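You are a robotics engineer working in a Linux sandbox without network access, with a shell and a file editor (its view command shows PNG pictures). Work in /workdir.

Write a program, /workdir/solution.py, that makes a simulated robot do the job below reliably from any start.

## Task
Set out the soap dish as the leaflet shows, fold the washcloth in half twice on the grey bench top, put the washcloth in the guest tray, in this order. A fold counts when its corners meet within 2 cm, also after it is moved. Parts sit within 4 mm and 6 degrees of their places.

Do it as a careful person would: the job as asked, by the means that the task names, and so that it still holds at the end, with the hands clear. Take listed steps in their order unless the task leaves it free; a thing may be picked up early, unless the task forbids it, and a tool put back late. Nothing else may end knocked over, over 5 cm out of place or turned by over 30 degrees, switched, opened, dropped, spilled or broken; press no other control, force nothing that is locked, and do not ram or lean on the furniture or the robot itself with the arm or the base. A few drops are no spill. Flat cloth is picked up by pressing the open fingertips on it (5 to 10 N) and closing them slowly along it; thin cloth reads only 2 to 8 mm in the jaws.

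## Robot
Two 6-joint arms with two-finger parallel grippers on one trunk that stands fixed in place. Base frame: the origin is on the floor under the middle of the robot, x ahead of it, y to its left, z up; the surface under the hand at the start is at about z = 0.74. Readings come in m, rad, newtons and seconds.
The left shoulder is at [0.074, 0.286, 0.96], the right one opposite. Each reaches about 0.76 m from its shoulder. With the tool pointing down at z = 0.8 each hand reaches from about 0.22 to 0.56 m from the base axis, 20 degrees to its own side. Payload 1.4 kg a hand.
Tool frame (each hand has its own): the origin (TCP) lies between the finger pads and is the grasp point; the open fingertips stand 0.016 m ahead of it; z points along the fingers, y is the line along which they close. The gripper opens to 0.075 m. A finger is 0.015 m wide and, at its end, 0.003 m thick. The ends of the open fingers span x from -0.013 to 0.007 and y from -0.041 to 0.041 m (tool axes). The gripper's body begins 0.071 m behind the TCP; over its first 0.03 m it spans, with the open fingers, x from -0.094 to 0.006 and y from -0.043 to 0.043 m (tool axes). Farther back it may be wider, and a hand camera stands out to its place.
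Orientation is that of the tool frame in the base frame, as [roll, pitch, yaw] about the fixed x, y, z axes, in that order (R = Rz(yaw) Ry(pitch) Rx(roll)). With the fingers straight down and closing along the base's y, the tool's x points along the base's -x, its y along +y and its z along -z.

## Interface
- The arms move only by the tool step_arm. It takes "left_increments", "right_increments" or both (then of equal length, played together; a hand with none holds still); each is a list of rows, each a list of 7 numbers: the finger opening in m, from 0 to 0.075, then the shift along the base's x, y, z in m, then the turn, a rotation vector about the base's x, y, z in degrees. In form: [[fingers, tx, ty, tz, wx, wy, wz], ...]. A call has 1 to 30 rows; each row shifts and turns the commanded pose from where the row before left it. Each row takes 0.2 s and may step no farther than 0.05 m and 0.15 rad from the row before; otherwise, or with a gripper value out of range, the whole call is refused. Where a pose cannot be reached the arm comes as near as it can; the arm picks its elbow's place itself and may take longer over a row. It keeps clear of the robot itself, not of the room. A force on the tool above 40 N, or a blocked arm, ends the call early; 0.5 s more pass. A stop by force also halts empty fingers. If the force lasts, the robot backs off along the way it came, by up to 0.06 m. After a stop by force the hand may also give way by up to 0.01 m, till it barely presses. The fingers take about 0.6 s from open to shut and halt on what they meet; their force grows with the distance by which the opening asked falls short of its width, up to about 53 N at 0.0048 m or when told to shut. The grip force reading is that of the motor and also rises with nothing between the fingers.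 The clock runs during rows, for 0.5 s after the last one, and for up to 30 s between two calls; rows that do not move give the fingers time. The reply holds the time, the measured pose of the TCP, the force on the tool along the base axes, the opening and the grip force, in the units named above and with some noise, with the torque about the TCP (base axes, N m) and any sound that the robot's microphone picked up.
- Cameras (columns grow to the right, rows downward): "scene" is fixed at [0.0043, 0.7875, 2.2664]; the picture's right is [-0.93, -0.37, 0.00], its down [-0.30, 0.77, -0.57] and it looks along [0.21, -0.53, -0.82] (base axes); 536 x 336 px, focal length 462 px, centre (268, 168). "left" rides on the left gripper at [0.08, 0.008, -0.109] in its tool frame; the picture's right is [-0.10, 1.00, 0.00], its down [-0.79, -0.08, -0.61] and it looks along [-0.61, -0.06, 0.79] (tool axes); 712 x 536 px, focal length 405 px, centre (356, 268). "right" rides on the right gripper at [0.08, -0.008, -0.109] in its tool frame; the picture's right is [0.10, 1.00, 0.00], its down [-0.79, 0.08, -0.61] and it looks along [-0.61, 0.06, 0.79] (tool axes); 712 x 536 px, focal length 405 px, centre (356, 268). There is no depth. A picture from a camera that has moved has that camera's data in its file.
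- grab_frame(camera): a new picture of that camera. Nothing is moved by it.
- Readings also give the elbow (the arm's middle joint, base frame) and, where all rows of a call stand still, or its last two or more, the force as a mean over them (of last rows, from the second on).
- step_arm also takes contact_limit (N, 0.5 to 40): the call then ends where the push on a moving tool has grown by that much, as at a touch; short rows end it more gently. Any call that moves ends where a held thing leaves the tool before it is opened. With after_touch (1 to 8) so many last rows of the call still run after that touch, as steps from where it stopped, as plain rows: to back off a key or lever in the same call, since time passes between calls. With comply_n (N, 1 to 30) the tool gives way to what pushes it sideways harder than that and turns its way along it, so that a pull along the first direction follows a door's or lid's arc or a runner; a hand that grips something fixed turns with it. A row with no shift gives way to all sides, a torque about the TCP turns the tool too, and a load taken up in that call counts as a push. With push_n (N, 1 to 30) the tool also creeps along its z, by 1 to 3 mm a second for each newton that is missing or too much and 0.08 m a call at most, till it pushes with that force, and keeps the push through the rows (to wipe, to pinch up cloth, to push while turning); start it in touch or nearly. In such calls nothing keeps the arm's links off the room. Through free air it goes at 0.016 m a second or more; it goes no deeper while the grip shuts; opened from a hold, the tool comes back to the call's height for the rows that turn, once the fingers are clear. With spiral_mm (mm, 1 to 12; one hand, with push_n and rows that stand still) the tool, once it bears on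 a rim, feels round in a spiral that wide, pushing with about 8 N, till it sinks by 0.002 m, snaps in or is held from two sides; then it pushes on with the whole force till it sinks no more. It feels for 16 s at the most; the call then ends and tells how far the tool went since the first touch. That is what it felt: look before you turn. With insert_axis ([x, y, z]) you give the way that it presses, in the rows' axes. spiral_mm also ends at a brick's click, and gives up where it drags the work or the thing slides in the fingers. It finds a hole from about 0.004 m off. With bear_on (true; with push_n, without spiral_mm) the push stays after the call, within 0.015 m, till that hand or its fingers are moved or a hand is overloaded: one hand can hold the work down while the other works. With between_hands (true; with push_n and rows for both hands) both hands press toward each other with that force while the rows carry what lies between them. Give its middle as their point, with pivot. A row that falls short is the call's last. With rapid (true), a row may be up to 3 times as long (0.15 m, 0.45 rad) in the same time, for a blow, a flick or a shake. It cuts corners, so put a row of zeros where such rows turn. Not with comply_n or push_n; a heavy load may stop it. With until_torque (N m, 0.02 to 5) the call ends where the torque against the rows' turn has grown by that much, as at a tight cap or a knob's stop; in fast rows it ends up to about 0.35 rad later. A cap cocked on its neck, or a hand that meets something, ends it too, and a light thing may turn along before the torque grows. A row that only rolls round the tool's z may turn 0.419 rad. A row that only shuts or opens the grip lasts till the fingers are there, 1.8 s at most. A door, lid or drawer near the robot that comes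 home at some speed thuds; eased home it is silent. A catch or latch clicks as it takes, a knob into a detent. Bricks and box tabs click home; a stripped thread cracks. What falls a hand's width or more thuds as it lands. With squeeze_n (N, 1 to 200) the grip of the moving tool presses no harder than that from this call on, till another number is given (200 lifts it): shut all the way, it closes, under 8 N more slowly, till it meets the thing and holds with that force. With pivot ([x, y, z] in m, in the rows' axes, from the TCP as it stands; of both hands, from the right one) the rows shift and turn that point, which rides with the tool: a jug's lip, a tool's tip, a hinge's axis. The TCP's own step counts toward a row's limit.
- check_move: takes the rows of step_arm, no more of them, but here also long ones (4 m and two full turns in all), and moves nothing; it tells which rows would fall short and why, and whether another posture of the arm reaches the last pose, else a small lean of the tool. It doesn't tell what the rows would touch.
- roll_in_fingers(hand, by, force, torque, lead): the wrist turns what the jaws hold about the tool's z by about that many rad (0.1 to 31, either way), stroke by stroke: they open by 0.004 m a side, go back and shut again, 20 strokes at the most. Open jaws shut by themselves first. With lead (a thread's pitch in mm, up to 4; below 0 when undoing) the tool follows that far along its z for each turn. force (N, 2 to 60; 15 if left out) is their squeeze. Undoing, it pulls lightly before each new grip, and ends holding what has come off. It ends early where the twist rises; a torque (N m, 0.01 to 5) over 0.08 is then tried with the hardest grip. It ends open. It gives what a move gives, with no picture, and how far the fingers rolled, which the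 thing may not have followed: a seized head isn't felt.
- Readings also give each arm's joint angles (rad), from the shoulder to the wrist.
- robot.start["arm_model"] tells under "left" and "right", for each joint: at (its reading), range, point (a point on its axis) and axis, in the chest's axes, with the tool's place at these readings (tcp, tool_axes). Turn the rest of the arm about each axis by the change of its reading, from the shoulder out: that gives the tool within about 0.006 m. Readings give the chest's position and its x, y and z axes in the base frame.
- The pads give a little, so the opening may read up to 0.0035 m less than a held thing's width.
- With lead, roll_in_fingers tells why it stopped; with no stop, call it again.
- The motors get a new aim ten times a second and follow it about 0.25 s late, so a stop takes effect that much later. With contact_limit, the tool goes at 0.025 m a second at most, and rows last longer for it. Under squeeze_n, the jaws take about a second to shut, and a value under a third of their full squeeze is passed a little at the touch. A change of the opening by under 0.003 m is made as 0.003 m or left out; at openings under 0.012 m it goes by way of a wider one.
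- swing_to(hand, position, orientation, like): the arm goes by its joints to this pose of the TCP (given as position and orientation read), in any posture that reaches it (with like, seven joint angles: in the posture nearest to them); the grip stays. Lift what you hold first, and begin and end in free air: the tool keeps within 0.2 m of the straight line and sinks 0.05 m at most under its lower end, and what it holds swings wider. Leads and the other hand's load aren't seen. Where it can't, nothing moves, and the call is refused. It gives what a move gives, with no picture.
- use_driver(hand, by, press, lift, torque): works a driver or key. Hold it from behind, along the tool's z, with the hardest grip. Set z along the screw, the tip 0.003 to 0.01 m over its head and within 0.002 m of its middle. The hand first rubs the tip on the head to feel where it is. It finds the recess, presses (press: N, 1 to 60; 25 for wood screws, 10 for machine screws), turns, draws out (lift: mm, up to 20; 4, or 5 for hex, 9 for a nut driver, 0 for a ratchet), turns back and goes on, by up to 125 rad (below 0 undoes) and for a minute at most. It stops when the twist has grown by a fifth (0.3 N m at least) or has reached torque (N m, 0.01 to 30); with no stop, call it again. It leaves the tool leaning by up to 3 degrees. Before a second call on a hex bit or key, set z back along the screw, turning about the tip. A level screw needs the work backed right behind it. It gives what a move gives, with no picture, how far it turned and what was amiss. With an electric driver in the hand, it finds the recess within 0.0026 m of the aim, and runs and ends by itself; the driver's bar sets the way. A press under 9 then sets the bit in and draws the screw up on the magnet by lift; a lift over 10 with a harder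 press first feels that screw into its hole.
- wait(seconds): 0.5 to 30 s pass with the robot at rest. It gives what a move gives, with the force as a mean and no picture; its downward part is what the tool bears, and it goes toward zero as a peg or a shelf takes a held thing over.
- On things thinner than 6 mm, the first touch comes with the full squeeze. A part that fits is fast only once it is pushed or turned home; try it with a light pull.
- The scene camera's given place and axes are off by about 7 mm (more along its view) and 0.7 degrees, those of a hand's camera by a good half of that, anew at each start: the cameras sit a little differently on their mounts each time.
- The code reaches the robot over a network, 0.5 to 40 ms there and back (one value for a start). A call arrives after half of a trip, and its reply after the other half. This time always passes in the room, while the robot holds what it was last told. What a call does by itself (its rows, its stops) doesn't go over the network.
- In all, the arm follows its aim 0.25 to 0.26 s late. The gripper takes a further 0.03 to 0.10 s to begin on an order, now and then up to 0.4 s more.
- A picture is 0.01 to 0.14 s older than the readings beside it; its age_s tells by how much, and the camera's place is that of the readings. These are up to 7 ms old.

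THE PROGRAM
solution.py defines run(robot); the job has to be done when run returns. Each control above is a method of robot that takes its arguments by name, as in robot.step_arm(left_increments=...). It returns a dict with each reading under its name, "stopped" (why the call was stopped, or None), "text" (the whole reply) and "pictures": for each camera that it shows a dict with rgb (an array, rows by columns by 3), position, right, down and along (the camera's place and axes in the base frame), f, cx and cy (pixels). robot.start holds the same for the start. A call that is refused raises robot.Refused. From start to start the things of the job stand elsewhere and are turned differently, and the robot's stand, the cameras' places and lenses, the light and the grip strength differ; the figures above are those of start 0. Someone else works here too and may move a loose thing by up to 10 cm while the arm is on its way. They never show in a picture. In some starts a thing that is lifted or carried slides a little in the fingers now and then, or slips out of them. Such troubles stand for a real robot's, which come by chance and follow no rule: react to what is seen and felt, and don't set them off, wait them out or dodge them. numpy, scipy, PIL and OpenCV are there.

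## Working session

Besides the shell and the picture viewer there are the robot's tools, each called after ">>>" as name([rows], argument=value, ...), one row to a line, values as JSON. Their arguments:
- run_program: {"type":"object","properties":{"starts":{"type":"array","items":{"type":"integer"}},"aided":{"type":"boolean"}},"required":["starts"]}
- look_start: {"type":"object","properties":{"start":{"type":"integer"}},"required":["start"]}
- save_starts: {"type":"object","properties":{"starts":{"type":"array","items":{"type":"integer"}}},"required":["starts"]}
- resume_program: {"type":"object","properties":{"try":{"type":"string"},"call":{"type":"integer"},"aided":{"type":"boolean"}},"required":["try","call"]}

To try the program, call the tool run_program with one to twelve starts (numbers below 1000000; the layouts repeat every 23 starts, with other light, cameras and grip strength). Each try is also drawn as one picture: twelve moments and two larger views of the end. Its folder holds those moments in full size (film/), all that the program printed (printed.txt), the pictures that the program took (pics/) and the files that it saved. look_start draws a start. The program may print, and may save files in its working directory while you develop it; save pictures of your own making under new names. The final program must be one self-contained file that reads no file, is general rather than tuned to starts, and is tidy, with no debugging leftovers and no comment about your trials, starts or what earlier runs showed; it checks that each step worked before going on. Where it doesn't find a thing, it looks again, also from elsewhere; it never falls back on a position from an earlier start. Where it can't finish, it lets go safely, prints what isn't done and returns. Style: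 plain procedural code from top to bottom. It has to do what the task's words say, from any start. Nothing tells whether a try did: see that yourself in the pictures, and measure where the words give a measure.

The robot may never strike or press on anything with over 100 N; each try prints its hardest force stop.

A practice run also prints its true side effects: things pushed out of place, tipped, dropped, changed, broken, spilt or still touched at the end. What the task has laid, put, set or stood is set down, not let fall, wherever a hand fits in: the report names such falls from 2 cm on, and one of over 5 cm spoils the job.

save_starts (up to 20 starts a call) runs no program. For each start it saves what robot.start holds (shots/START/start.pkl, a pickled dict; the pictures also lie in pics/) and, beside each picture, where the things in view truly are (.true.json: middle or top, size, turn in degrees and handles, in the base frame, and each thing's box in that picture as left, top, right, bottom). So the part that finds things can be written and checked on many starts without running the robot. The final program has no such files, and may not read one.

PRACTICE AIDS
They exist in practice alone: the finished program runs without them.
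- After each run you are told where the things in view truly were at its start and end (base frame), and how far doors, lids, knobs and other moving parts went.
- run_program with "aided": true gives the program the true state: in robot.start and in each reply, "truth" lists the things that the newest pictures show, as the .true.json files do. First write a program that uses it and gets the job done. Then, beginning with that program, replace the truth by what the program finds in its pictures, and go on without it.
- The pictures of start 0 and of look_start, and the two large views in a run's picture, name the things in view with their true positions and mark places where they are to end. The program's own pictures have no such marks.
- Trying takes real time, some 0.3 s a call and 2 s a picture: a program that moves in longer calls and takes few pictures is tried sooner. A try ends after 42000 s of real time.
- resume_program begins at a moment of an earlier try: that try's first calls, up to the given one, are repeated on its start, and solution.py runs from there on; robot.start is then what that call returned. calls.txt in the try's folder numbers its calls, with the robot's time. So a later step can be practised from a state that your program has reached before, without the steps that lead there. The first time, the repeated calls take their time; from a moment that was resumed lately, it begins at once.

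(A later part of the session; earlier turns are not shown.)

```bash
cd /workdir; cat src/50_cloth.py
```

```text
# ------------------------------------------------------------------ seeing the cloth

SIDE = 0.272    # of the cloth when it lies flat
FINE = 0.001    # cell of its outline

# By the number of its folds: the size of the cloth's outline, what that may be off, and the level of its edge.
FOLDED_SIZE = np.array([(0.276, 0.276), (0.139, 0.280), (0.139, 0.145)])
FOLDED_PLAY = np.array([(0.011, 0.011), (0.007, 0.011), (0.009, 0.009)])
EDGE_LEVEL = (0.002, 0.006, 0.012)


def cloth_outline(views, middle, level=0.002, span=0.3):
    """The outline of the green patch near middle that all the views agree on: points 1 mm apart,
    anticlockwise, and for each whether it is the cloth's own edge and not that of a view."""
    grid = grid_over(middle[:2] - span, middle[:2] + span, FINE)
    green, seen = np.ones(grid.shape[:2], bool), np.zeros(grid.shape[:2], bool)
    for view in views:
        view = view | {"blind": ndimage.maximum_filter(view["blind"], 15)}
        tone, shown = from_above(view, cv2.blur(shade(view, GREEN), (3, 3)), BENCH_Z + level, grid)
        green &= (tone > 0.27) | (shown == 0)
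        seen |= shown > 0
    mask = cv2.morphologyEx((green & seen).astype(np.uint8), cv2.MORPH_CLOSE, np.ones((3, 3)))
    _, labels, stats, centres = cv2.connectedComponentsWithStats(cv2.morphologyEx(mask, cv2.MORPH_OPEN, np.ones((3, 3))))
    pieces = (stats[:, cv2.CC_STAT_AREA] > 800) & (np.linalg.norm(centres * FINE - span, axis=1) < 0.2)
    mask = (pieces[labels] & (labels > 0)).astype(np.uint8)
    if not mask.any():
        return None
    mask |= cv2.fillConvexPoly(0 * mask, cv2.convexHull(cv2.findNonZero(mask)), 1) & ~seen
    contour = max(cv2.findContours(mask, cv2.RETR_EXTERNAL, cv2.CHAIN_APPROX_NONE)[0], key=cv2.contourArea)
    if cv2.contourArea(contour) * FINE ** 2 < 0.004:
        return None
    columns, rows = contour[::-1 if cv2.contourArea(contour, True) > 0 else 1, 0].T
    points = ndimage.gaussian_filter1d(grid[rows, columns], 1.0, axis=0, mode="wrap")
    along = np.cumsum(np.linalg.norm(points - np.roll(points, 1, 0), axis=1))
    even = np.searchsorted(along, np.arange(0, along[-1], FINE))
    sure = ndimage.minimum_filter(seen, 7, mode="constant")[rows, columns]
    return {"points": points[even], "sure": sure[even], "area": cv2.contourArea(contour) * FINE ** 2,
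            "middle": np.r_[(points.min(0) + points.max(0)) / 2, BENCH_Z]}


def grip_points(outline):
    """The outline's corners, and some places between them: for each its place, its heading into the cloth,
    and how unlike a square's corner it is."""
    points = outline["points"] @ [1, 1j]
    legs = {count: (np.roll(points, -count) - points, np.roll(points, count) - points) for count in (12, 32)}
    near, far = (np.angle(behind / (ahead + 1e-9)) % (2 * np.pi) for ahead, behind in legs.values())
    costs = (np.maximum(near - 95 * DEG, 0) / (15 * DEG)) ** 2 + ((far - 90 * DEG) / (25 * DEG)) ** 2
    sharp = (near + far == ndimage.minimum_filter1d(near + far, 41, mode="wrap")) & (np.maximum(near, far) < 135 * DEG)
    blunt = (np.arange(len(points)) % 30 == 0) & (far < 190 * DEG) & ~ndimage.maximum_filter1d(sharp, 41, mode="wrap")
    usable = ndimage.minimum_filter1d(outline["sure"], 25, mode="wrap") & (bench_margin(outline["points"]) > -0.005)
    return [{"place": np.r_[outline["points"][i], BENCH_Z], "inwards": np.angle(legs[32][0][i]) + far[i] / 2,
             "cost": min(costs[i], 10) if sharp[i] else 12} for i in np.flatnonzero((sharp | blunt) & usable)]


def box_of(outline, yaw=0.0):
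    """The four straight sides that follow an outline, as a box whose x axis is near yaw: its pose, size and
    corners (near right, far right, far left, near left), and how far the outline strays from it."""
    points = outline["points"]
    angle = cv2.minAreaRect((points * 1000).astype(np.float32))[2] * DEG
    axes = yaw_matrix(yaw + wrap(angle - yaw, np.pi / 2))[:2, :2]
    local = points @ axes
    low, high = local.min(0), local.max(0)
    lines = {}
    for axis in (0, 1):
        inner = outline["sure"] & (abs(local[:, 1 - axis] - (low + high)[1 - axis] / 2) < 0.42 * (high - low)[1 - axis])
        for end, edge in ((-1, low[axis]), (1, high[axis])):
            side = local[inner & (abs(local[:, axis] - edge) < 0.25 * (high - low)[axis])]
            lines[axis, end] = np.polyfit(side[:, 1 - axis], side[:, axis], 1) if len(side) > 30 else (0.0, edge)
    corners = []
    for sx, sy in ((-1, -1), (1, -1), (1, 1), (-1, 1)):
        (a, b), (c, d) = lines[0, sx], lines[1, sy]
        corners.append(axes @ np.linalg.solve([[1, -a], [-c, 1]], [b, d]))
    corners = np.c_[corners, np.full(4, BENCH_Z)]
    along, across = np.array([[-1, 1, 1, -1], [-1, -1, 1, 1]]) @ corners / 2
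    both = unit(along) + unit(np.cross(across, UP))
    strays = [abs(cv2.pointPolygonTest(corners[:, :2].astype(np.float32), point, True))
              for point in points[outline["sure"]].tolist()]
    return {"pose": (corners.mean(0), yaw_matrix(np.arctan2(both[1], both[0]))), "corners": corners,
            "size": np.linalg.norm([along, across], axis=1), "stray": max(strays, default=1.0),
            "gaps": np.linalg.norm(points - corners[:, None, :2], axis=2).min(1)}


def lies_folded(box, folds, slack=1.0):
    """Whether a box is that of the cloth with so many neat folds."""
    size = box["size"] if folds == 1 else np.sort(box["size"])
    return max(*(abs(size - FOLDED_SIZE[folds]) / FOLDED_PLAY[folds]), box["stray"] / 0.008, box["gaps"].max() / 0.011) < slack


def look_at_cloth(middle, folds):
    """The cloth's outline in pictures from both hands, with the fingers shut and out of the way."""
    for _ in range(3):
        views = []
        for hand in HANDS:
            ARM[hand]["grip"] = 0.0
            views.append(go_look(hand, np.r_[middle[:2], BENCH_Z], 0.42 - 0.05 * folds, lean=-25 * DEG, above=(5 + 4 * folds) * DEG))
        outline = cloth_outline([view for view in views if view], middle, EDGE_LEVEL[folds])
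        if not outline or np.linalg.norm((outline["middle"] - middle)[:2]) < 0.06:
            break
        middle = outline["middle"]
    dbg("BOX", folds, bx(outline and box_of(outline)), outline and outline["area"] / SIDE ** 2, cloth_log(f"look {folds}"))
    return outline


def find_cloth(folds=0):
    """Looks for the cloth where the fixed camera shows it, and then all over the bench."""
    for hand in HANDS:
        park(hand)
    middle = work_place(SIDE / 2)
    rough = cloth_outline([look("scene")], middle, span=0.36)
    for place in ([rough["middle"]] if rough else []) + [middle, middle - 0.15 * Y, middle + 0.15 * Y]:
        outline = look_at_cloth(place, folds)
        if outline:
            return outline
    return None


def work_place(half_width):
    """The middle of the free part of the bench that both hands reach, for a cloth of this half width."""
    position, axes = THINGS["tray"]
    tray_edge = position[1] + abs(axes[1, :2]) @ SHAPES["tray"]["size"][:2] / 2
    y = min(max(0.02, tray_edge + half_width + 0.04), BENCH["left"] - half_width - 0.03)
    return np.array([max(BENCH["front"] + 0.165, 0.41), y, BENCH_Z])


def fold_place(half_width):
    """Where the middle of a fold is laid down, with the rest of the cloth beyond it."""
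    return np.array([max(BENCH["front"] + 0.05, 0.315), work_place(half_width)[1], BENCH_Z])


# ------------------------------------------------------------------ handling the cloth

TRY = {}


def clears_stand(hand, pose):
    """Whether the hand's camera keeps ahead of the robot's own stand, or above it."""
    tcp = chain(hand, joints_for(hand, [pose])[0][0])[0]
    camera = tcp[0] + tcp[1] @ (ARM[hand]["camera"][0] + TIP)
    return camera[0] > 0.2 or camera[2] > 0.885


def pinch_pose(hand, point, yaw, least=10 * DEG):
    """The fingertips' pose for a pinch at this point, leaning as little as the reach allows; or None."""
    for lean in [*np.arange(least, 33 * DEG, 2 * DEG), 4 * DEG]:
        pose = point, tool_axes(yaw, lean)
        if in_reach(hand, [pose, raised(pose, 0.06)], 0.06) and clears_stand(hand, pose):
            return pose
    return None


def glide(stops, step=0.02, **options):
    """Takes the fingertips through these poses without a halt, tipping the tools where the reach needs it.
    If the call is cut short, they go on from where they are."""
    last, paths = {hand: hand_pose(hand) for hand in stops[0]}, {hand: [] for hand in stops[0]}
    for stop in stops:
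        count = 1 + int(max(apart(last[hand], pose, 0.18) for hand, pose in stop.items()) / step)
        for hand, pose in stop.items():
            paths[hand] += [lifted_joints(hand, between(last[hand], pose, (i + 1) / count)) for i in range(count)]
        last = stop
    for _ in range(3):
        if follow(paths, **options):
            break
        reached = sum(np.linalg.norm(path - ARM[hand]["q"], axis=1) for hand, path in paths.items()).argmin()
        paths = {hand: path[reached:] for hand, path in paths.items()}


def shifted(poses, shift):
    return {hand: (pose[0] + shift, pose[1]) for hand, pose in poses.items()}


def holds_cloth(hands):
    return all(ARM[hand]["width"] > 0.001 for hand in hands)


def hover_over(hand, pose, opening, level=0.002, height=0.06):
    """Goes over a place where the cloth is to be pinched, and gives its outline as seen from there."""
    ARM[hand]["grip"] = opening
    travel(hand, raised(pose, height), 0.84)
    return cloth_outline([still_look(hand)], pose[0], level)


def poise(poses):
    """Brings the fingertips to these poses with care that both stand equally high."""
    move(poses, 0.012)
    for slack in (0.0015, 0.0015, 0.0018, 0.0022, 0.003):
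        off = {hand: joints_for(hand, [pose])[0] for hand, pose in poses.items() if apart(hand_pose(hand), pose, 0.12) > slack}
        if off:
            follow(off)


def shut_slowly(hands):
    widths = {hand: min(ARM[hand]["width"], ARM[hand]["grip"]) for hand in hands}
    steps = np.arange(1, 3 + max(max(widths.values()) - 0.012, 0) // 0.004) * 0.004
    return send({hand: still_rows(list(np.where(width - steps > 0.0119, width - steps, 0.0)) + [0.0, 0.0])
                 for hand, width in widths.items()}, squeeze_n=200)


def pinch(poses, thickness=0.003, force=7):
    """Presses the open fingertips on the cloth and closes them slowly along it."""
    poise(shifted(poses, (thickness + 0.007) * UP))
    dbg("over", pinch_log(poses))
    move(shifted(poses, (thickness - 0.002) * UP), 0.005, touching=True)
    for _ in range(3):
        press(poses, force)
        dbg("pressed", pinch_log(poses))
        if shut_slowly(poses):
            break
    dbg("closed", pinch_log(poses))
    for hand in poses:
        ARM[hand]["grip"] = 0.0
    return holds_cloth(poses)


def release(hands, opening=0.03):
    """Opens the fingers on cloth that lies on something, and draws them back clear of it."""
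    for hand in hands:
        ARM[hand]["grip"] = opening
    for _ in range(2):
        if send({hand: still_rows([opening] * 3) for hand in hands}):
            break
    poses = {hand: hand_pose(hand) for hand in hands}
    glide([{hand: (pose[0] + 0.06 * UP - 0.07 * pose[1][:, 2] * [1, 1, 0], pose[1]) for hand, pose in poses.items()}], 0.014)


def drape(ends, way, path):
    """Lays down cloth that hangs from the hands, so that it trails behind them. They go along way to the
    poses ends; path tells how far before and how high over these they pass."""
    stops = [shifted(ends, height * UP - before * way) for before, height in path]
    glide(stops[:1], rest=3)
    dbg("hanging", cloth_log("hanging"), [ps(hand_pose(hand)) for hand in ends])
    glide(stops[1:], 0.015)
    dbg("draped", pinch_log(stops[-1]), cloth_log("draped"))
    held = holds_cloth(ends)
    release(ends)
    return held


def path_onto_bench(length, thickness):
    """A path for drape that drags the lower edge a good way, so that no corner stays tucked under."""
    return [(length + 0.085, length + 0.022), (length + 0.06, length - 0.008), (length, length - 0.032),
            (0.04, 0.04), (0.0, 0.008 + thickness)]


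# ------------------------------------------------------------------ spreading the cloth

def corner_grip(hand, corner, way):
    """How to pinch a corner so that it lies untwisted once the hands have drawn the cloth along way:
    the cost, the pose of the pinch and the hand's last heading; None if out of reach."""
    side = 1 if hand == "left" else -1
    for cost, across in enumerate(np.array([0, 20, 45, -20, 70, -45, 90]) * DEG):
        twist, last = side * way[0] * across, 90 * DEG + way[0] * (45 * DEG - across)
        inset = 0.022 + 0.003 * abs(np.sin(2 * twist)) - 0.003 * np.sin(twist) ** 2
        point = corner["place"] + inset * heading(corner["inwards"] - 10 * DEG * np.sin(2 * twist))
        pose = last < 120 * DEG and pinch_pose(hand, point, corner["inwards"] + twist)
        if pose:
            return corner["cost"] + 0.3 * cost, pose, -side * np.clip(last, 40 * DEG, 90 * DEG)
    return None


def choose_corners(outline, tried):
    """The two places of the outline that most likely are the ends of one of the cloth's edges, and the way to
    draw them. tried lists pairs of places that have been taken before, with what that counts against them."""
    points, plans = grip_points(outline), []
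    grips = {(hand, i, sign): corner_grip(hand, point, sign * X)
             for hand in HANDS for i, point in enumerate(points) for sign in (-1, 1)}
    for (i, left), (j, right) in permutations(enumerate(points), 2):
        edge = left["place"] - right["place"]
        sign = 1 if np.cross(edge, outline["points"].mean(0) @ np.eye(2, 3) - right["place"])[2] > 0 else -1
        pair = grips["left", i, sign], grips["right", j, sign]
        if all(pair) and 0.16 < np.linalg.norm(edge) < SIDE + 0.025 and unit(edge)[1] > 0.4:
            cost = pair[0][0] + pair[1][0] - np.linalg.norm(edge) / 0.03 - 5 * unit(edge)[1] + sign
            cost += sum(blame for *ends, blame in tried if np.linalg.norm(np.array(ends) - [left["place"], right["place"]]) < 0.05)
            plans.append((cost, {"left": left, "right": right}, sign * X))
    dbg("corners", [(c["place"][:2].round(3).tolist(), round(c["inwards"] / DEG), round(float(c["cost"]), 1)) for c in points if c["cost"] < 12])
    dbg("pairs", [(round(float(p[0]), 1), p[1]["left"]["place"][:2].round(3).tolist(), p[1]["right"]["place"][:2].round(3).tolist(), int(p[2][0])) for p in sorted(plans, key=lambda p: p[0])[:3]])
    return min(plans, key=lambda plan: plan[0])[1:] if plans else None


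def pinch_corner(hand, corner, way):
    """Goes over a corner, chooses the pinch anew from what shows there, and lifts the corner a little.
    Gives the hand's heading for laying it down, or None."""
    grip = corner_grip(hand, corner, way)
    for _ in range(3):
        outline = hover_over(hand, grip[1], 0.03)
        near = [(point["cost"] + (np.linalg.norm(point["place"] - corner["place"]) / 0.012) ** 2, point)
< truncated lines 288-329 >
...y([x, middle[1] + side * half, z]), tool_axes(yaws[hand], lean)) for hand, side in zip(HANDS, (1, -1))}

    half = min(np.linalg.norm(hand_pose("left")[0] - hand_pose("right")[0]) / 2, 0.106)
    glide([{hand: raised(hand_pose(hand), 0.08) for hand in HANDS}, parted(half)])
    while half < 0.165 and holds_cloth(HANDS) and (hand_pose("left")[0] - hand_pose("right")[0])[1] / 2 > half - 0.003:
        half += 0.006
        glide([parted(half)])
        dbg("stretch", half, (hand_pose("left")[0] - hand_pose("right")[0]) / 2)
    if not holds_cloth(HANDS):
        trail_out(max(HANDS, key=lambda hand: ARM[hand]["width"]))
        return places
    ends = parted(half, middle[0] + 0.125 * way[0], BENCH_Z)
    sweep = ((0.28, 0.29), (0.25, 0.24), (0.2, 0.205), (0.08, 0.2))   # combs the lower corners backwards
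    glide([shifted(ends, height * UP - before * way) for before, height in sweep])
    glide([shifted(ends, 0.29 * UP - 0.08 * way)])
    drape(ends, way, [(0.3, 0.29), (0.275, 0.245), (0.22, 0.19), (0.115, 0.085), (0.0, 0.012)])
    return [ends[hand][0] + 0.016 * (way + side * Y) for hand, side in zip(HANDS, (1, -1))]


def shake_out(outline):
    """Lifts the cloth by one corner, so that it falls open, and lays it down on the free part of the bench."""
    grips = [(corner_grip(hand, point, -X), hand, point) for hand in HANDS for point in grip_points(outline)]
    grip, hand, point = min(grips, key=lambda entry: entry[0][0] if entry[0] else np.inf, default=(None,) * 3)
    if grip:
        park(OTHER[hand])
        if pinch_corner(hand, point, -X):
            glide([{hand: raised(hand_pose(hand), 0.32)}])
            trail_out(hand)


def lay_flat(outline, tried):
    """Spreads the cloth till the pictures show it flat. Gives its last outline, and whether it is."""
    for attempt in range(10):
        if not outline or lies_folded(box_of(outline), 0, 1 + 0.1 * attempt):
            return outline, bool(outline)
        choice = choose_corners(outline, tried)
        places = spread(*choice) if choice else shake_out(outline)
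        outline = find_cloth()
        if outline and places:
            tried = tried + [(*places, 1.5 + 20 * max(1 - outline["area"] / SIDE ** 2, 0))]
    return outline, False


# ------------------------------------------------------------------ folding the cloth

def box_near(outline, box):
    """The box as a closer look shows it, if it still lies there."""
    seen = outline and box_of(outline, yaw_of(box["pose"][1]))
    dbg("box near", bx(seen))
    return seen if seen and np.linalg.norm(seen["pose"][0] - box["pose"][0]) < 0.03 else None


def close_view(hand, box):
    """A close picture from one hand that shows all of the box."""
    middle, ARM[hand]["grip"] = box["pose"][0], 0.0
    swing = yaw_of(box["pose"][1]) - bearing(hand, middle)
    return go_look(hand, middle, 0.14 + 0.6 * box["size"].max(), swing, -12 * DEG, above=16 * DEG)


def box_in(view, box, level):
    return view and box_near(cloth_outline([view], box["pose"][0], level), box)


def side_grip(hand, box):
    """The pose for a pinch at the middle of the box's left or right side."""
    side = 1 if hand == "left" else -1
    axes = box["pose"][1]
    point = box["corners"][[2, 3] if hand == "left" else [0, 1]].mean(0) + axes @ [0.0035 + 0.0015 * side, -side * 0.02, 0]
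    return pinch_pose(hand, point, yaw_of(axes) - side * np.pi / 2, 12 * DEG)


def pinch_sides(box, opening):
    poses = {}
    for hand in HANDS:
        pose = side_grip(hand, box)
        seen = pose and box_near(hover_over(hand, pose, opening), box)
        poses[hand] = seen and side_grip(hand, seen)
        if not poses[hand]:
            return None
    dbg("fold 1 at", [ps(p) for p in poses.values()])
    if pinch(poses):
        dbg("pinched", cloth_log("pinched"), look("left") and look("right") and "")
        return poses
    return release(HANDS)


def fold_first(box):
    """Pinches the flat cloth at the middle of both sides, lifts it till the halves hang together, and lays it down."""
    poses = pinch_sides(box, TRY["opening1"])
    if not poses:
        return False
    length = SIDE / 2 - TRY["opening1"] / 2 + 0.003
    glide([shifted(poses, (length + 0.025) * UP)])
    half = np.linalg.norm(poses["left"][0] - poses["right"][0]) / 2 + 0.001
    middle = fold_place(SIDE / 2)
    ends = {hand: tipped((middle + side * half * Y, tool_axes(-side * np.pi / 2, 12 * DEG)), X, 30 * DEG)
            for hand, side in zip(HANDS, (1, -1))}
    return drape(ends, -X, path_onto_bench(length, 0.006))


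def slide(hand, grip, frame, goal, thickness):
    """Presses the open fingertips on the cloth and slides it, so that frame comes to goal."""
    ARM[hand]["grip"] = 0.07
    travel(hand, raised(grip, 0.05), 0.84)
    poise({hand: raised(grip, thickness + 0.007)})
    move({hand: raised(grip, thickness - 0.002)}, 0.005, touching=True)
    press([hand], 3)
    held = compose(inverse(frame), raised(grip, hand_pose(hand)[0][2] - grip[0][2]))
    beyond = goal[0] + 0.007 * unit(goal[0] - frame[0]), goal[1]
    count = 2 + int(apart(frame, beyond, 0.1) / 0.008)
    poses = [compose(between(frame, beyond, (i + 1) / count), held) for i in range(count)]
    dbg("slide room", joints_for(hand, poses)[1].min())
    follow({hand: [lifted_joints(hand, pose) for pose in poses]}, push=3)
    back_off(hand, 0.06)


def over_the_edge(box):
    """Slides the strip till its left end stands out over the bench's edge, and gives its box there."""
    for _ in range(5):
        view = close_view("left", box)
        box = box_in(view, box, 0.006)
        if not box:
            return None
        (middle, axes), end, edge = box["pose"], box["corners"][[2, 3]].mean(0), BENCH["left"]
        if end[1] > edge - 0.03:
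            edge = bench_edge([view], 1, edge - 0.025, edge + 0.025, (BENCH["front"] + 0.02, 0.55))
        dbg("overhang", end[1] - edge, edge)
        if 0.016 < end[1] - edge < 0.036 and abs(yaw_of(axes)) < 6 * DEG:
            return box
        goal = flat_pose(fold_place(SIDE / 2)[0] + 0.052, edge + 0.026 - box["size"][1] / 2, BENCH_Z, 0)
        slide("left", (end - 0.065 * axes[:, 1], axes @ tool_axes(-np.pi / 2, 5 * DEG)), box["pose"], goal, 0.006)
        box = box | {"pose": goal}
    return None


def fold_second(box):
    """Takes both layers of the strip's end where it stands out over the edge, and lays it on the other end."""
    box = over_the_edge(box)
    if not box:
        return False
    corners, way = box["corners"], -box["pose"][1][:, 1]
    start, end = (corners[far] + 0.035 * unit(corners[near] - corners[far]) for far, near in ((2, 3), (1, 0)))
    upright, radius = tool_axes(yaw_of(box["pose"][1]), 10 * DEG), SIDE / 2 - 0.018
    grip = tipped((start + 0.018 * way + 0.005 * UP, upright), way, TRY["tilt"] * DEG)
    ARM["left"]["grip"] = 0.07
    travel("left", (grip[0] - 0.05 * way + 0.01 * UP, grip[1]), 0.84)
    poise({"left": grip})
    shut_slowly(["left"])
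    ARM["left"]["grip"] = 0.0
    dbg("end gripped", look("left") and "", cloth_log("gripped"))
    if ARM["left"]["width"] < 0.003:
        release(["left"])
        return False
    arc = [(-0.97, 0.25, -45), (-0.5, 0.72, -15), (0, 0.85, 10), (0.5, 0.68, 30), (0.85, 0.38, 45)]
    stops = [((start + end) / 2 + radius * (along * way + height * UP), tilt) for along, height, tilt in arc]
    stops.append((end - (0.018 - TRY["over"]) * way + 0.018 * UP, 50))
    glide([{"left": tipped((point, upright), -way, tilt * DEG)} for point, tilt in stops], 0.013)
    dbg("end down", look("left") and "", cloth_log("down"))
    held = ARM["left"]["width"] > 0.003
    release(["left"], 0.016)
    return held


def fold_again(outline, folds):
    """Makes the next fold of a cloth that has so many, anew if the fingers miss it. Gives its outline after that."""
    for _ in range(3):
        (fold_first, fold_second)[folds](box_of(outline))
        outline = find_cloth(folds + 1)
        if not outline or not lies_folded(box_of(outline), folds, 1.5):
            break
    return outline


def fold_twice():
    """Gives the box of the neatly folded cloth, or None. After a fold that comes out askew it begins anew."""
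    outline, tried = find_cloth(), []
    for slack in TRY["slack"] * np.array([1.0, 1.0, 1.15, 1.3, 1.5]):
        outline, flat = lay_flat(outline, tried)
        checkpoint("flat")
        outline = flat and fold_again(outline, 0)
        if not outline:
            break
        tried = [(*box_of(outline)["corners"][[3, 0]], 12)]   # the ends of the fold are no corners of the cloth
        checkpoint("half")
        if lies_folded(box_of(outline), 1, slack):
            outline = fold_again(outline, 1)
            checkpoint("quarter")
            if outline and lies_folded(box_of(outline), 2, slack):
                return box_of(outline)
    return None


# ------------------------------------------------------------------ bringing the cloth to the tray

def way_in():
    """The middle of the tray's compartment, and the easiest way into it over one of its outer walls."""
    well, axes = compose(THINGS["tray"], flat_pose(0, WELL_Y, TRAY_FLOOR, 0))
    best = bearing("right", well) - 115 * DEG if TRY["fly"] else -75 * DEG
    yaw = max(yaw_of(axes) + np.array([0, 90, 180]) * DEG, key=lambda yaw: np.cos(yaw - best))
    return well, heading(yaw + (0 if TRY["fly"] else np.clip(wrap(best - yaw), -12 * DEG, 12 * DEG)))


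def turn_to_tray(box):
    """Slides the folded cloth to a place beside the tray, so that its near side comes to face the tray."""
    well, way = way_in()
    y = work_place(SIDE / 2)[1]
    x = np.clip(well[0] + (y - well[1]) * way[0] / min(way[1], -0.3), max(BENCH["front"] + 0.1, 0.34), 0.53)
    back = np.array([x, y, 0]) - well + 0.13 * way
    goal = flat_pose(x, y, BENCH_Z, np.arctan2(back[1], back[0]))
    if TRY["fly"]:
        goal = flat_pose(work_place(SIDE / 2)[0], y, BENCH_Z, 75 * DEG)
    if apart(box["pose"], goal) < 0.025:
        return box
    box = box_in(close_view("left", box), box, EDGE_LEVEL[2])
    if box:
        grip = compose(box["pose"], (np.zeros(3), tool_axes(-80 * DEG, 12 * DEG)))
        slide("left", grip, box["pose"], goal, 0.012)
        dbg("turned", cloth_log("turned"))
    return box and box | {"pose": goal}


def take_folded(box):
    """Pinches all layers at the middle of the side that the first fold made."""
    box = box_in(close_view("right", box), box, 0.012)
    if not box:
        return False
    inwards, (tilt, inset, opening) = box["pose"][1][:, 0], TRY["take"]
    point = box["corners"][[0, 3]].mean(0) + inset * inwards + opening / 2 * np.sin(tilt * DEG) * UP
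    pose = tipped((point, tool_axes(yaw_of(box["pose"][1]) - np.pi / 2)), inwards, tilt * DEG)
    ARM["right"]["grip"] = opening
    travel("right", (point - 0.05 * pose[1][:, 2] + 0.02 * UP, pose[1]), 0.84)
    dbg("carry at", ps(pose), still_look("right") and "")
    if not pinch({"right": pose}, 0.002, 1.5):
        release(["right"])
        return False
    dbg("pinched", cloth_log("pinched"), look("right") and "")
    return True


def tow_into_tray():
    """Lifts the held side and draws the cloth over the tray's wall, so that its layers stay on each other."""
    well, way = way_in()
    start, axes = hand_pose("right")
    behind, stops = unit(axes[:, 2] * [1, 1, 0]), []

    def held_at(point, behind, tilt):
        return {"right": tipped((point, tool_axes(np.arctan2(-behind[0], behind[1]))), behind, tilt * DEG)}

    if TRY["fly"]:
        glide([held_at(start + 0.05 * UP, behind, 50), held_at(start + 0.03 * behind + 0.16 * UP, behind, TRY["fly"])], 0.014)
        glide([held_at(well - 0.115 * way + 0.165 * UP, -way, TRY["fly"])], 0.016, rest=3)
        dbg("at wall", cloth_log("wall"), look("right") and "")
        path = ((-0.1, 0.115, TRY["fly"]), (-0.045, 0.085, 45), (0.012, 0.045, TRY["end"]), (0.06, 0.018, TRY["end"]))
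        stops = [held_at(well + along * way + up * UP, -way, tilt) for along, up, tilt in path]
        glide(stops, 0.011)
    else:
        height = TRY["tow"]
        marks = [start, start + (BENCH_Z + height - 0.01 - start[2]) * UP + 0.015 * unit(well - 0.13 * way - start)]
        marks += [well + along * way + up * UP for along, up in ((-0.13, height - 0.008), (-0.05, 0.055), (0.012, 0.036), (0.06, 0.018))]
        for a, b in zip(marks, marks[1:]):
            count = 1 + int(np.linalg.norm(b - a) / 0.011)
            for point in np.linspace(a, b, count + 1)[1:]:
                behind = unit(0.08 * behind - (b - a) * [1, 1, 0] / count)
                stops.append(held_at(point, behind, np.interp(np.linalg.norm(point - marks[-1]), (0.02, 0.12, 0.2), (TRY["end"], 38, 42))))
        glide(stops, 0.03)
    dbg("in", pinch_log(stops[-1]), cloth_log("in"), look("right") and "")
    release(["right"], 0.02)


def cloth_at_tray():
    """The cloth's outline, if it lies in the tray's compartment or half over its wall."""
    well, ARM["right"]["grip"] = way_in()[0], 0.0
    views = [go_look("right", well, 0.28, swing, -15 * DEG, above=16 * DEG) for swing in (-0.4, 0.4)]
    found = measure(views[0], "tray", THINGS["tray"], 0.12)
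    note_tray(found["pose"] if found else THINGS["tray"])
    well = way_in()[0]
    outline = cloth_outline([view for view in views if view], well, TRAY_FLOOR + EDGE_LEVEL[2], 0.17)
    dbg("BOX tray", bx(outline and box_of(outline)), "well", well, outline and overhang(outline), cloth_log("tray"))
    return outline if outline and np.linalg.norm(outline["middle"] - well) < 0.11 else None


def overhang(outline):
    """How far the cloth stands out of the tray's compartment."""
    return abs((outline["points"] - way_in()[0][:2]) @ THINGS["tray"][1][:2, :2]).max() - WELL / 2


def draw_in(outline):
    """Slides cloth that lies partly on the tray's wall to the middle of the compartment."""
    well = way_in()[0]
    shift = (well - outline["middle"]) * [1, 1, 0]
    point = well - shift + 0.045 * unit(shift)
    yaw = bearing("right", point)
    grip = pinch_pose("right", point, yaw + wrap(np.arctan2(shift[1], shift[0]) - yaw, np.pi), 5 * DEG)
    if grip:
        slide("right", grip, (point, LEVEL), (point + shift, LEVEL), 0.012)


def put_in_tray(box):
    """Brings the folded cloth into the tray. Gives its outline there, or None if it lost its shape on the way."""
    for _ in range(4):
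        box = turn_to_tray(box) or box
        find_tray_with("right")
        if take_folded(box):
            tow_into_tray()
            outline = cloth_at_tray()
            for _ in range(2):
                if outline and overhang(outline) > 0.003:
                    draw_in(outline)
                    outline = cloth_at_tray()
            if outline:
                return outline
        outline = find_cloth(2)
        box = outline and box_of(outline, yaw_of(box["pose"][1]))
        if not box or not lies_folded(box, 2, 1.5):
            break
    return None
```

```bash
cd /workdir; sed -n 283,335p src/50_cloth.py; cat src/60_job.py
```

```text
    Gives the hand's heading for laying it down, or None."""
    grip = corner_grip(hand, corner, way)
    for _ in range(3):
        outline = hover_over(hand, grip[1], 0.03)
        near = [(point["cost"] + (np.linalg.norm(point["place"] - corner["place"]) / 0.012) ** 2, point)
                for point in (grip_points(outline) if outline else [])]
        cost, corner = min(near, key=lambda entry: entry[0], default=(np.inf, None))
        grip = cost < 18 and corner_grip(hand, corner, way)
        dbg("corner", hand, cost, corner, grip and (ps(grip[1]), grip[2] / DEG))
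        if not grip:
            break
        pinch({hand: grip[1]})
        glide([{hand: raised(grip[1], 0.025)}], 0.01)
        if holds_cloth([hand]):
            return grip[2]
    return None


def trail_out(hand):
    """Lays down cloth that hangs from one hand, drawn out aslant so that its corners show."""
    side = 1 if hand == "left" else -1
    way = heading(side * 140 * DEG)
    park(OTHER[hand])
    drape({hand: (work_place(SIDE / 2) + 0.17 * way, tool_axes(-side * 50 * DEG, 10 * DEG))}, way,
          [(0.34, 0.37), (0.31, 0.3), (0.12, 0.09), (0.0, 0.012)])


def spread(corners, way):
    """Lifts the cloth by two corners, stretches their edge and draws it down flat onto the bench.
    Gives the two places where these corners then lie."""
    places, middle = [corners[hand]["place"] for hand in HANDS], work_place(SIDE / 2)
    park("right")
    yaws = {"left": pinch_corner("left", corners["left"], way)}
    if not yaws["left"]:
        return places
    edge = places[0] - places[1]
    aside = min(np.linalg.norm(edge) + 0.03, 0.25) * heading(np.clip(np.arctan2(edge[1], edge[0]), 70 * DEG, 110 * DEG))
    glide([{"left": (places[1] + aside + 0.025 * UP, tool_axes(-80 * DEG, 25 * DEG))}], 0.012)
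    dbg("aside", cloth_log("aside"))
    yaws["right"] = pinch_corner("right", corners["right"], way)
    if not yaws["right"]:
        release(["left"])
        return places

    def parted(half, x=0.38, z=BENCH_Z + 0.3):
        lean = np.interp(half, (0.05, 0.11), (30, 16)) * DEG
        return {hand: (np.array([x, middle[1] + side * half, z]), tool_axes(yaws[hand], lean)) for hand, side in zip(HANDS, (1, -1))}

    half = min(np.linalg.norm(hand_pose("left")[0] - hand_pose("right")[0]) / 2, 0.106)
    glide([{hand: raised(hand_pose(hand), 0.08) for hand in HANDS}, parted(half)])
    while half < 0.165 and holds_cloth(HANDS) and (hand_pose("left")[0] - hand_pose("right")[0])[1] / 2 > half - 0.003:
        half += 0.006
        glide([parted(half)])


# ------------------------------------------------------------------ the job

def see_to_cloth():
    """Folds the cloth and lays it in the tray; if it gets there untidy, takes it out and begins anew.
    Tells what is left undone, or None."""
    for last in (False, False, True):
        box = fold_twice()
        if not box:
            return "the washcloth isn't folded, nor in the tray"
        outline = put_in_tray(box)
        checkpoint("stowed")
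        if outline and overhang(outline) < 0.006 and lies_folded(box_of(outline), 2, 1.3 * TRY["slack"]):
            return None
        if outline and not last:
            shake_out(outline)
    return "the washcloth doesn't lie neatly folded in the tray"


def do_job():
    """Takes the steps in their order. Tells what is left undone, or None."""
    if not survey():
        return "the tray or a part of the soap dish wasn't found, so nothing is set out or folded"
    checkpoint("survey")
    for name in PARTS:
        if not set_out(name):
            return f"the {name} isn't in its place, and the washcloth isn't folded, nor in the tray"
        checkpoint(name)
    checkpoint("parts")
    return see_to_cloth()


def clear_hands():
    """Sets down whatever a hand still holds, and takes both hands away."""
    for hand in HANDS:
        if ARM[hand]["grip"] == 0 and ARM[hand]["width"] > 0.002:
            position, axes = hand_pose(hand)
            move({hand: (np.r_[position[:2], BENCH_Z + 0.008], axes)}, 0.01, touching=True, contact_limit=10)
            let_go(hand)
    for hand in HANDS:
        park(hand)


def run(robot):
    set_up(robot)
    try:
        undone = do_job()
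    except robot.Refused as refusal:
        undone = f"the job was broken off, because a call was refused ({refusal})"
    clear_hands()
    print(f"Not done: {undone}." if undone else "The soap dish is set out, and the folded washcloth lies in the tray.")
```

```bash
cd /workdir; cat src/10_arm.py
```

```text
"""Sets out the soap dish, folds the washcloth in half twice and lays it in the guest tray.

The arms' readings are some degrees off, so both arms are first calibrated on pictures of the
tray. Every thing is then measured again from close by before it is taken or set down, and each
step is checked in a new picture. Lengths are in m, angles in rad, places in the base frame.
"""
from itertools import permutations

import cv2
import numpy as np
from scipy import ndimage
from scipy.optimize import least_squares
from scipy.spatial.transform import Rotation

HANDS = ("left", "right")
OTHER = {"left": "right", "right": "left"}
BENCH_Z = 0.74
UP = np.array([0.0, 0.0, 1.0])
DEG = np.pi / 180

ROBOT = {}    # the link to the robot and its last reply
ARM = {}      # by hand: model, calibration and state of the command
THINGS = {}   # by name: where the thing was last measured
MARKS = {}    # by name: the things that haven't been moved since, as landmarks
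SIGHTS = []   # measurements of landmarks, for the calibration
BENCH = {}    # the bench top's front and left edges
ASKEW = {}    # by name: how a seated part lies off its place, in the tray's axes


# ------------------------------------------------------------------ geometry

def turn(vector):
    return cv2.Rodrigues(np.asarray(vector, float))[0]


def turn_of(matrix):
    return Rotation.from_matrix(matrix).as_rotvec()


def yaw_matrix(yaw):
    return turn([0, 0, yaw])


def yaw_of(matrix):
    return np.arctan2(matrix[1, 0], matrix[0, 0])


def wrap(angle, period=2 * np.pi):
    return (angle + period / 2) % period - period / 2


def unit(vector):
    return vector / (np.linalg.norm(vector, axis=-1, keepdims=True) + 1e-12)


def heading(yaw):
    return np.array([np.cos(yaw), np.sin(yaw), 0.0])


def compose(a, b):
    """Poses are pairs of a position and a rotation matrix."""
    return a[0] + a[1] @ b[0], a[1] @ b[1]


def inverse(a):
    return -a[1].T @ a[0], a[1].T


def flat_pose(x, y, z, yaw):
    return np.array([x, y, z], float), yaw_matrix(yaw)


def apart(a, b, lever=0.06):
    """The distance of two poses, with their turn counted at this lever."""
    return np.linalg.norm(np.r_[a[0] - b[0], lever * turn_of(a[1] @ b[1].T)])


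def raised(pose, height):
    return pose[0] + height * UP, pose[1]


def tipped(pose, way, tilt):
    """The fingertips' pose with the fingers tipped so that they point along way."""
    return pose[0], turn(np.cross(way, UP) * tilt) @ pose[1]


# ------------------------------------------------------------------ the arms

JOINTS = [0, 1, 3, 4, 5, 6]
UPRIGHT = np.array([0, 0, 1, 1, 1, 0]) * np.pi / 2
DOWN = np.diag([-1.0, 1.0, -1.0])
TIP = np.array([-0.001, 0.0, 0.016])   # between the fingertips, in the tool frame
OPEN = 0.075
FRICTION = np.array([0.0055, 0.021, 0.016, 0.010, 0.009, 0.010])   # how far a joint trails
STIFFNESS = np.array([80.0, 80.0, 80.0, 10.0, 10.0, 10.0])         # of the joints, in N m/rad

# Spread of an arm's errors: joint zeros, shift and tilt of its base, shift and turn of its hand, sag.
ERROR_SPREAD = np.r_[np.array([1, 1.5, 1.5, 3, 3, 3]) * DEG, [0.008] * 3, [0.6 * DEG] * 2,
                     [0.003] * 3, [1.5 * DEG] * 3, [0.02] * 2]


def tool_axes(yaw, lean=0.0, side=0.0):
    """Fingers down and closing across the heading yaw; lean tips them towards that heading."""
    return yaw_matrix(yaw) @ turn([side, 0, 0]) @ turn([0, -lean, 0]) @ DOWN


def chain(hand, q):
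    """The model's TCP pose at these joint angles, with a point and the axis of each joint."""
    arm = ARM[hand]
    pose, points, axes = (np.zeros(3), np.eye(3)), [], []
    for point, axis, angle in zip(arm["point"], arm["axis"], q - arm["at"]):
        points.append(pose[0] + pose[1] @ point)
        axes.append(pose[1] @ axis)
        step = turn(axis * angle)
        pose = compose(pose, (point - step @ point, step))
    return compose(pose, arm["tcp"]), np.array(points), np.array(axes)


def model_joints(hand, positions, axes):
    """Joint angles that give these TCP poses in the model; a stretched arm where too far."""
    tcp, points, joint_axes = ARM[hand]["upright"]
    wrist = np.array([points[3, 0], points[3, 1], points[4, 2]])
    fore = points[3] - points[2]
    upper, lower = np.linalg.norm(points[2] - points[1]), np.linalg.norm(fore)
    w = positions + axes @ (DOWN.T @ (wrist - tcp[0])) - np.r_[points[0, :2], points[1, 2]]
    swing = np.arctan2(w[:, 1], w[:, 0])
    local = Rotation.from_rotvec(np.outer(-swing, UP)).as_matrix() @ axes @ DOWN.T
    pitch = np.arctan2(local[:, 0, 2], local[:, 2, 2])
    tilt = -np.arcsin(np.clip(local[:, 1, 2], -1, 1))
    roll = np.arctan2(local[:, 1, 0], local[:, 1, 1])
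    drop = points[3, 2] - wrist[2]
    out = np.hypot(w[:, 0], w[:, 1]) - (points[1, 0] - points[0, 0]) + drop * np.sin(pitch)
    high = w[:, 2] + drop * np.cos(pitch)
    bend = np.arccos(np.clip((out ** 2 + high ** 2 - upper ** 2 - lower ** 2) / (2 * upper * lower), -1, 1))
    shoulder = np.arctan2(out, high) - np.arctan2(lower * np.sin(bend), upper + lower * np.cos(bend))
    elbow = bend - np.arctan2(fore[0], fore[2])
    return UPRIGHT + np.c_[swing * np.sign(joint_axes[0, 2]), shoulder, elbow, pitch - shoulder - elbow,
                           tilt * np.sign(joint_axes[4, 0]), roll * np.sign(joint_axes[5, 2])]


def sag_levers(q):
    """Rough level distance of the wrist from the shoulder and from the elbow."""
    fore = 0.25 * np.sin(q[..., 1] + q[..., 2] - 0.24)
    return np.stack([0.26 * np.sin(q[..., 1]) + fore - 0.35, fore - 0.2], -1)


def error_frames(hand):
    error, shoulder = ARM[hand]["error"], ARM[hand]["upright"][1][1]
    tilt = turn([error[9], error[10], 0])
    return (shoulder - tilt @ shoulder + error[6:9], tilt), (TIP + error[11:14], turn(error[14:17]))


def tip_pose(hand, q, with_twists=False):
    """Calibrated pose of the fingertips; on request also its twist for each of the arm's errors."""
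    error, levers = ARM[hand]["error"], sag_levers(q)
    base, mount = error_frames(hand)
    tcp, points, axes = chain(hand, q + error[:6] + np.r_[0, error[17:] * levers, 0, 0, 0])
    pose = compose(compose(base, tcp), mount)
    if not with_twists:
        return pose
    joints = np.c_[np.cross(axes, pose[0] - base[0] - points @ base[1].T), axes]
    level, none = np.eye(3)[:2], np.zeros((3, 3))
    return pose, np.r_[joints, np.c_[np.eye(3), none], np.c_[np.cross(level, pose[0] - points[1]), level],
                       np.c_[pose[1].T, none], np.c_[none, pose[1].T], joints[1:3] * levers[:, None]].T


def joints_for(hand, poses):
    """Joint readings that put the fingertips at these poses, and how much room the joints have left."""
    error = ARM[hand]["error"]
    base, mount = (inverse(frame) for frame in error_frames(hand))
    positions, axes = np.array([p[0] for p in poses]), np.array([p[1] for p in poses])
    q = model_joints(hand, (positions + axes @ mount[0]) @ base[1].T + base[0], base[1] @ axes @ mount[1])
    q -= error[:6]
    q[:, 1:3] -= error[17:] * sag_levers(q)
    low, high = ARM[hand]["range"].T
    return np.clip(q, low, high), np.minimum(q - low, high - q).min(1)


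def in_reach(hand, poses, room=0.03):
    return joints_for(hand, poses)[1].min() > room


def hand_pose(hand):
    return tip_pose(hand, ARM[hand]["q"])


def read_tcp(reply, hand):
    return (np.array(reply[hand + "_position"]),
            Rotation.from_euler("xyz", reply[hand + "_orientation"]).as_matrix())


def take_reading(reply):
    ROBOT["reply"] = reply
    for hand in HANDS:
        arm, (position, axes) = ARM[hand], read_tcp(reply, hand)
        q = model_joints(hand, position[None], axes[None])[0]
        arm.update(lead=arm["lead"] + arm.get("q", q) - q, q=q, width=reply[hand + "_grip_width"])


def camera_pose(picture):
    axes = np.array([picture["right"], picture["down"], picture["along"]], float).T
    return np.array(picture["position"], float), Rotation.from_matrix(axes).as_matrix()


def set_up(robot):
    ROBOT["link"] = robot
    for store in (THINGS, MARKS, SIGHTS, BENCH):
        store.clear()
    ASKEW.update({name: np.zeros(6) for name in PARTS})
    start = robot.start
    chest = np.array(start["chest position"])
    for hand in HANDS:
        model = start["arm_model"][hand]
        limits = np.array(model["range"])[JOINTS] + np.outer(FRICTION + 0.012, [1, -1])
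        limits[2, 0] = 0.55   # the elbow stays a little bent
        tips = compose(read_tcp(start, hand), (TIP, np.eye(3)))
        ARM[hand] = {
            "at": np.array(model["at"])[JOINTS], "range": limits,
            "point": np.array(model["point"])[JOINTS] + chest, "axis": unit(np.array(model["axis"])[JOINTS]),
            "tcp": (np.array(model["tcp"]) + chest, Rotation.from_matrix(np.array(model["tool_axes"]).T).as_matrix()),
            "camera": compose(inverse(tips), camera_pose(start["pictures"][hand])),
            "error": np.zeros(len(ERROR_SPREAD)), "grip": OPEN}
        forget_lead(hand)
        ARM[hand]["upright"] = chain(hand, UPRIGHT)
    take_reading(start)


# ------------------------------------------------------------------ moving

def forget_lead(hand):
    """After a stop the command stands about at the reading, until the joints show how they trail it."""
    ARM[hand].update(lead=np.zeros(6), bias=np.zeros(6), unsure=np.ones(6, bool))


def send(rows, **options):
    """Plays rows for one or both hands and tells whether they ran in full."""
    count = len(next(iter(rows.values())))
    for first in range(0, count, 30):
        lists = {hand + "_increments": np.asarray(part[first:first + 30], float).tolist()
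                 for hand, part in rows.items()}
        reply = ROBOT["link"].step_arm(**lists, **options)
        take_reading(reply)
        if reply["stopped"] or "out of reach" in reply["text"]:
            for hand in rows:
                forget_lead(hand)
            return False
    return True


def still_rows(openings):
    return [[opening, 0, 0, 0, 0, 0, 0] for opening in openings]


def rows_along(hand, commands):
    """Rows that take the hand's command through these joint angles."""
    arm = ARM[hand]
    poses = [chain(hand, q)[0] for q in [arm["q"] + arm["lead"], *commands]]
    return np.array([np.r_[arm["grip"], b[0] - a[0], turn_of(b[1] @ a[1].T) / DEG] for a, b in zip(poses, poses[1:])])


def send_commands(commands, rest=1, **options):
    rows = {hand: rows_along(hand, path) for hand, path in commands.items()}
    sizes = np.max([np.maximum(np.linalg.norm(r[:, 1:4], axis=1) / 0.049, np.linalg.norm(r[:, 4:], axis=1) / 8.4)
                    for r in rows.values()], axis=0)
    pieces = sizes.astype(int) + 1
    for hand, part in rows.items():
        part[:, 1:] /= pieces[:, None]
        rows[hand] = list(np.repeat(part, pieces, axis=0)) + still_rows([ARM[hand]["grip"]] * rest)
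    if not send(rows, **options):
        return False
    for hand, path in commands.items():
        ARM[hand]["lead"] = path[-1] - ARM[hand]["q"]
    return True


def follow(paths, touching=False, push=0.0, rest=1, **options):
    """Takes the joints along these paths. Each command leads its joint by what friction holds back,
    and by as much more as presses the fingertips down with the force push."""
    commands, ways, biases, before = {}, {}, {}, {hand: ARM[hand]["q"] for hand in paths}
    for hand, path in paths.items():
        aim, lead, way = ARM[hand]["q"], ARM[hand]["lead"] - ARM[hand]["bias"], np.zeros(6)
        biases[hand] = -push * tip_pose(hand, path[-1], True)[1][2, :6] / STIFFNESS
        commands[hand] = []
        for q in path:
            moves = abs(q - aim) > 0.0015
            way = np.where(moves, np.sign(q - aim), way)
            pull = np.clip(way * lead, 0.85 * FRICTION, 2.5 * FRICTION) if len(path) == 1 else FRICTION
            lead = np.where(moves, way * pull, lead)
            aim = np.where(moves, q, aim)
            commands[hand].append(aim + lead + biases[hand])
        ways[hand] = way
    if not send_commands(commands, rest, **options):
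        return False
    for hand in paths:
        arm = ARM[hand]
        arm["bias"] = biases[hand]
        if not touching and not push:
            gone = abs(arm["q"] - before[hand]) * (ways[hand] != 0)
            trust = (gone > 0.004) * np.where(arm["unsure"], 1.0, np.where(gone > 0.1, 0.6, 0.2))
            arm["lead"] += trust * (ways[hand] * FRICTION - arm["lead"])
            arm["unsure"] &= trust == 0
    return True


def eased(count):
    """Fractions of a move that starts briskly and ends gently."""
    share = np.arange(1, count + 1) / count
    return np.sin(share * np.pi / 2) if count > 2 else share


def between(a, b, share):
    return a[0] + share * (b[0] - a[0]), turn(share * turn_of(b[1] @ a[1].T)) @ a[1]


def move(targets, step=0.025, within=None, **options):
    """Moves the fingertips in straight lines; with within, goes on until they are that near."""
    starts = {hand: hand_pose(hand) for hand in targets}
    count = 1 + int(max(max(np.linalg.norm(pose[0] - starts[hand][0]) / step,
                            np.linalg.norm(turn_of(pose[1] @ starts[hand][1].T)) / 0.1)
                        for hand, pose in targets.items()))
    done = follow({hand: joints_for(hand, [between(starts[hand], pose, s) for s in eased(count)])[0]
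                   for hand, pose in targets.items()}, **options)
    for hand, pose in targets.items() if within else ():
        settle(hand, pose, within)
    return done


def miss(hand, pose):
    return apart(hand_pose(hand), pose)


def nudge(hand, point, shift, yaw=0.0):
    """Shifts a point that rides with the hand by a little, and turns it. The wrist sticks least, so it does
    the work; the shoulder joins in only to change the height."""
    pose, twists = tip_pose(hand, ARM[hand]["q"], True)
    speeds = np.r_[twists[:3, :6] + np.cross(twists[3:, :6].T, point - pose[0]).T, twists[5:, :6]]
    aims, joints = ([0, 1, 2, 3], [1, 3, 4, 5]) if shift[2] else ([0, 1, 3], [3, 4, 5])
    q, (low, high) = ARM[hand]["q"].copy(), ARM[hand]["range"].T
    q[joints] += np.linalg.solve(speeds[np.ix_(aims, joints)], np.r_[shift, yaw][aims])
    if (q < low - 0.005).any() or (q > high + 0.005).any():
        q = joints_for(hand, [(pose[0] + shift, yaw_matrix(yaw) @ pose[1])])[0][0]
    return follow({hand: [np.clip(q, low, high)]})


def settle(hand, pose, within):
    """Makes up for what the fingertips still miss of a pose near by, till they are about this near to it."""
    for slack in within * np.array([1, 1, 1, 1.3, 1.7, 2.5]):
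        now = hand_pose(hand)
        shift, twist = pose[0] - now[0], turn_of(pose[1] @ now[1].T)
        if np.linalg.norm(shift) > 0.016 or np.linalg.norm(twist[:2]) > 25 * slack:
            follow({hand: joints_for(hand, [pose])[0]})
        elif np.linalg.norm([*shift, 0.04 * twist[2]]) > slack:
            nudge(hand, now[0], shift * [1, 1, abs(shift[2]) > 0.7 * slack], twist[2])
        else:
            break


def press(hands, force):
    """Lowers the fingertips onto what is just beneath them, and presses with this force."""
    for _ in range(5):
        before = {hand: hand_pose(hand) for hand in hands}
        follow({hand: joints_for(hand, [raised(before[hand], -0.001)])[0] for hand in hands}, push=force, rest=0)
        if all(before[hand][0][2] - hand_pose(hand)[0][2] < 0.0015 for hand in hands):
            break


def travel(hand, pose, height=0.0):
    """Goes to a pose by the joints; on the way the fingertips keep above height and both ends."""
    for _ in range(3):
        now, width = hand_pose(hand), ARM[hand]["width"]
        far = np.linalg.norm((pose[0] - now[0])[:2]) > 0.03 or np.linalg.norm(turn_of(pose[1] @ now[1].T)) > 0.4
        floor = max(min(now[0][2], pose[0][2]), height if far else 0.0)
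        stops = [ARM[hand]["q"]] + [lifted_joints(hand, end, floor) for end in (now, pose)]
        stops.append(joints_for(hand, [pose])[0][0])
        path = []
        for leg, (a, b) in enumerate(zip(stops, stops[1:])):
            size = np.max(abs(b - a) / [0.08, 0.08, 0.1, 0.12, 0.12, 0.13])
            for share in eased(int(size * 1.3) + 2) if size > 0.02 else ():
                q = a + share * (b - a)
                path.append(lifted_joints(hand, tip_pose(hand, q), floor) if leg == 1 else q)
        if not path or follow({hand: path}, rest=2):
            return True
        if ARM[hand]["grip"] == 0 and ARM[hand]["width"] < 0.7 * width:
            break   # what it held is gone
    return False


def lifted_joints(hand, pose, floor=0.0):
    """Joint angles for this pose, raised to floor if lower. The tool tips outwards to spare the arm,
    and stays short of a place that is too far even so."""
    position = np.r_[pose[0][:2], max(pose[0][2], floor)]
    away, tips = unit((position - ARM[hand]["point"][0]) * [1, 1, 0]), np.arange(0, 1.2, 0.01)
    axes = Rotation.from_rotvec(np.outer(tips, np.cross(away, UP))).as_matrix() @ pose[1]
    for short in np.arange(0, 0.3, 0.01):
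        q, room = joints_for(hand, [(position - short * away, tool) for tool in axes])
        stretched = q[:, 2] <= ARM[hand]["range"][2, 0]
        if not stretched.all():
            break
    return q[np.argmin(tips + 20 * np.maximum(-room, 0) + np.maximum(0.85 - q[:, 2], 0) + 100 * stretched)]


def set_grip(hand, opening, rows=4, **options):
    ARM[hand]["grip"] = opening
    return any(send({hand: still_rows([opening] * rows)}, **options) for _ in range(3))


def back_off(hand, height=0.05):
    move({hand: tip_pose(hand, lifted_joints(hand, raised(hand_pose(hand), height)))}, 0.012)


def park(hand):
    """Takes the arm out to its own side, clear of the other one."""
    yaw = (0.35 if hand == "left" else -0.35)
    pose = np.r_[ARM[hand]["point"][0][:2], 0.98] + 0.22 * heading(yaw), tool_axes(yaw, 5 * DEG)
    if np.linalg.norm(hand_pose(hand)[0] - pose[0]) > 0.04:
        travel(hand, pose, 0.87)
```

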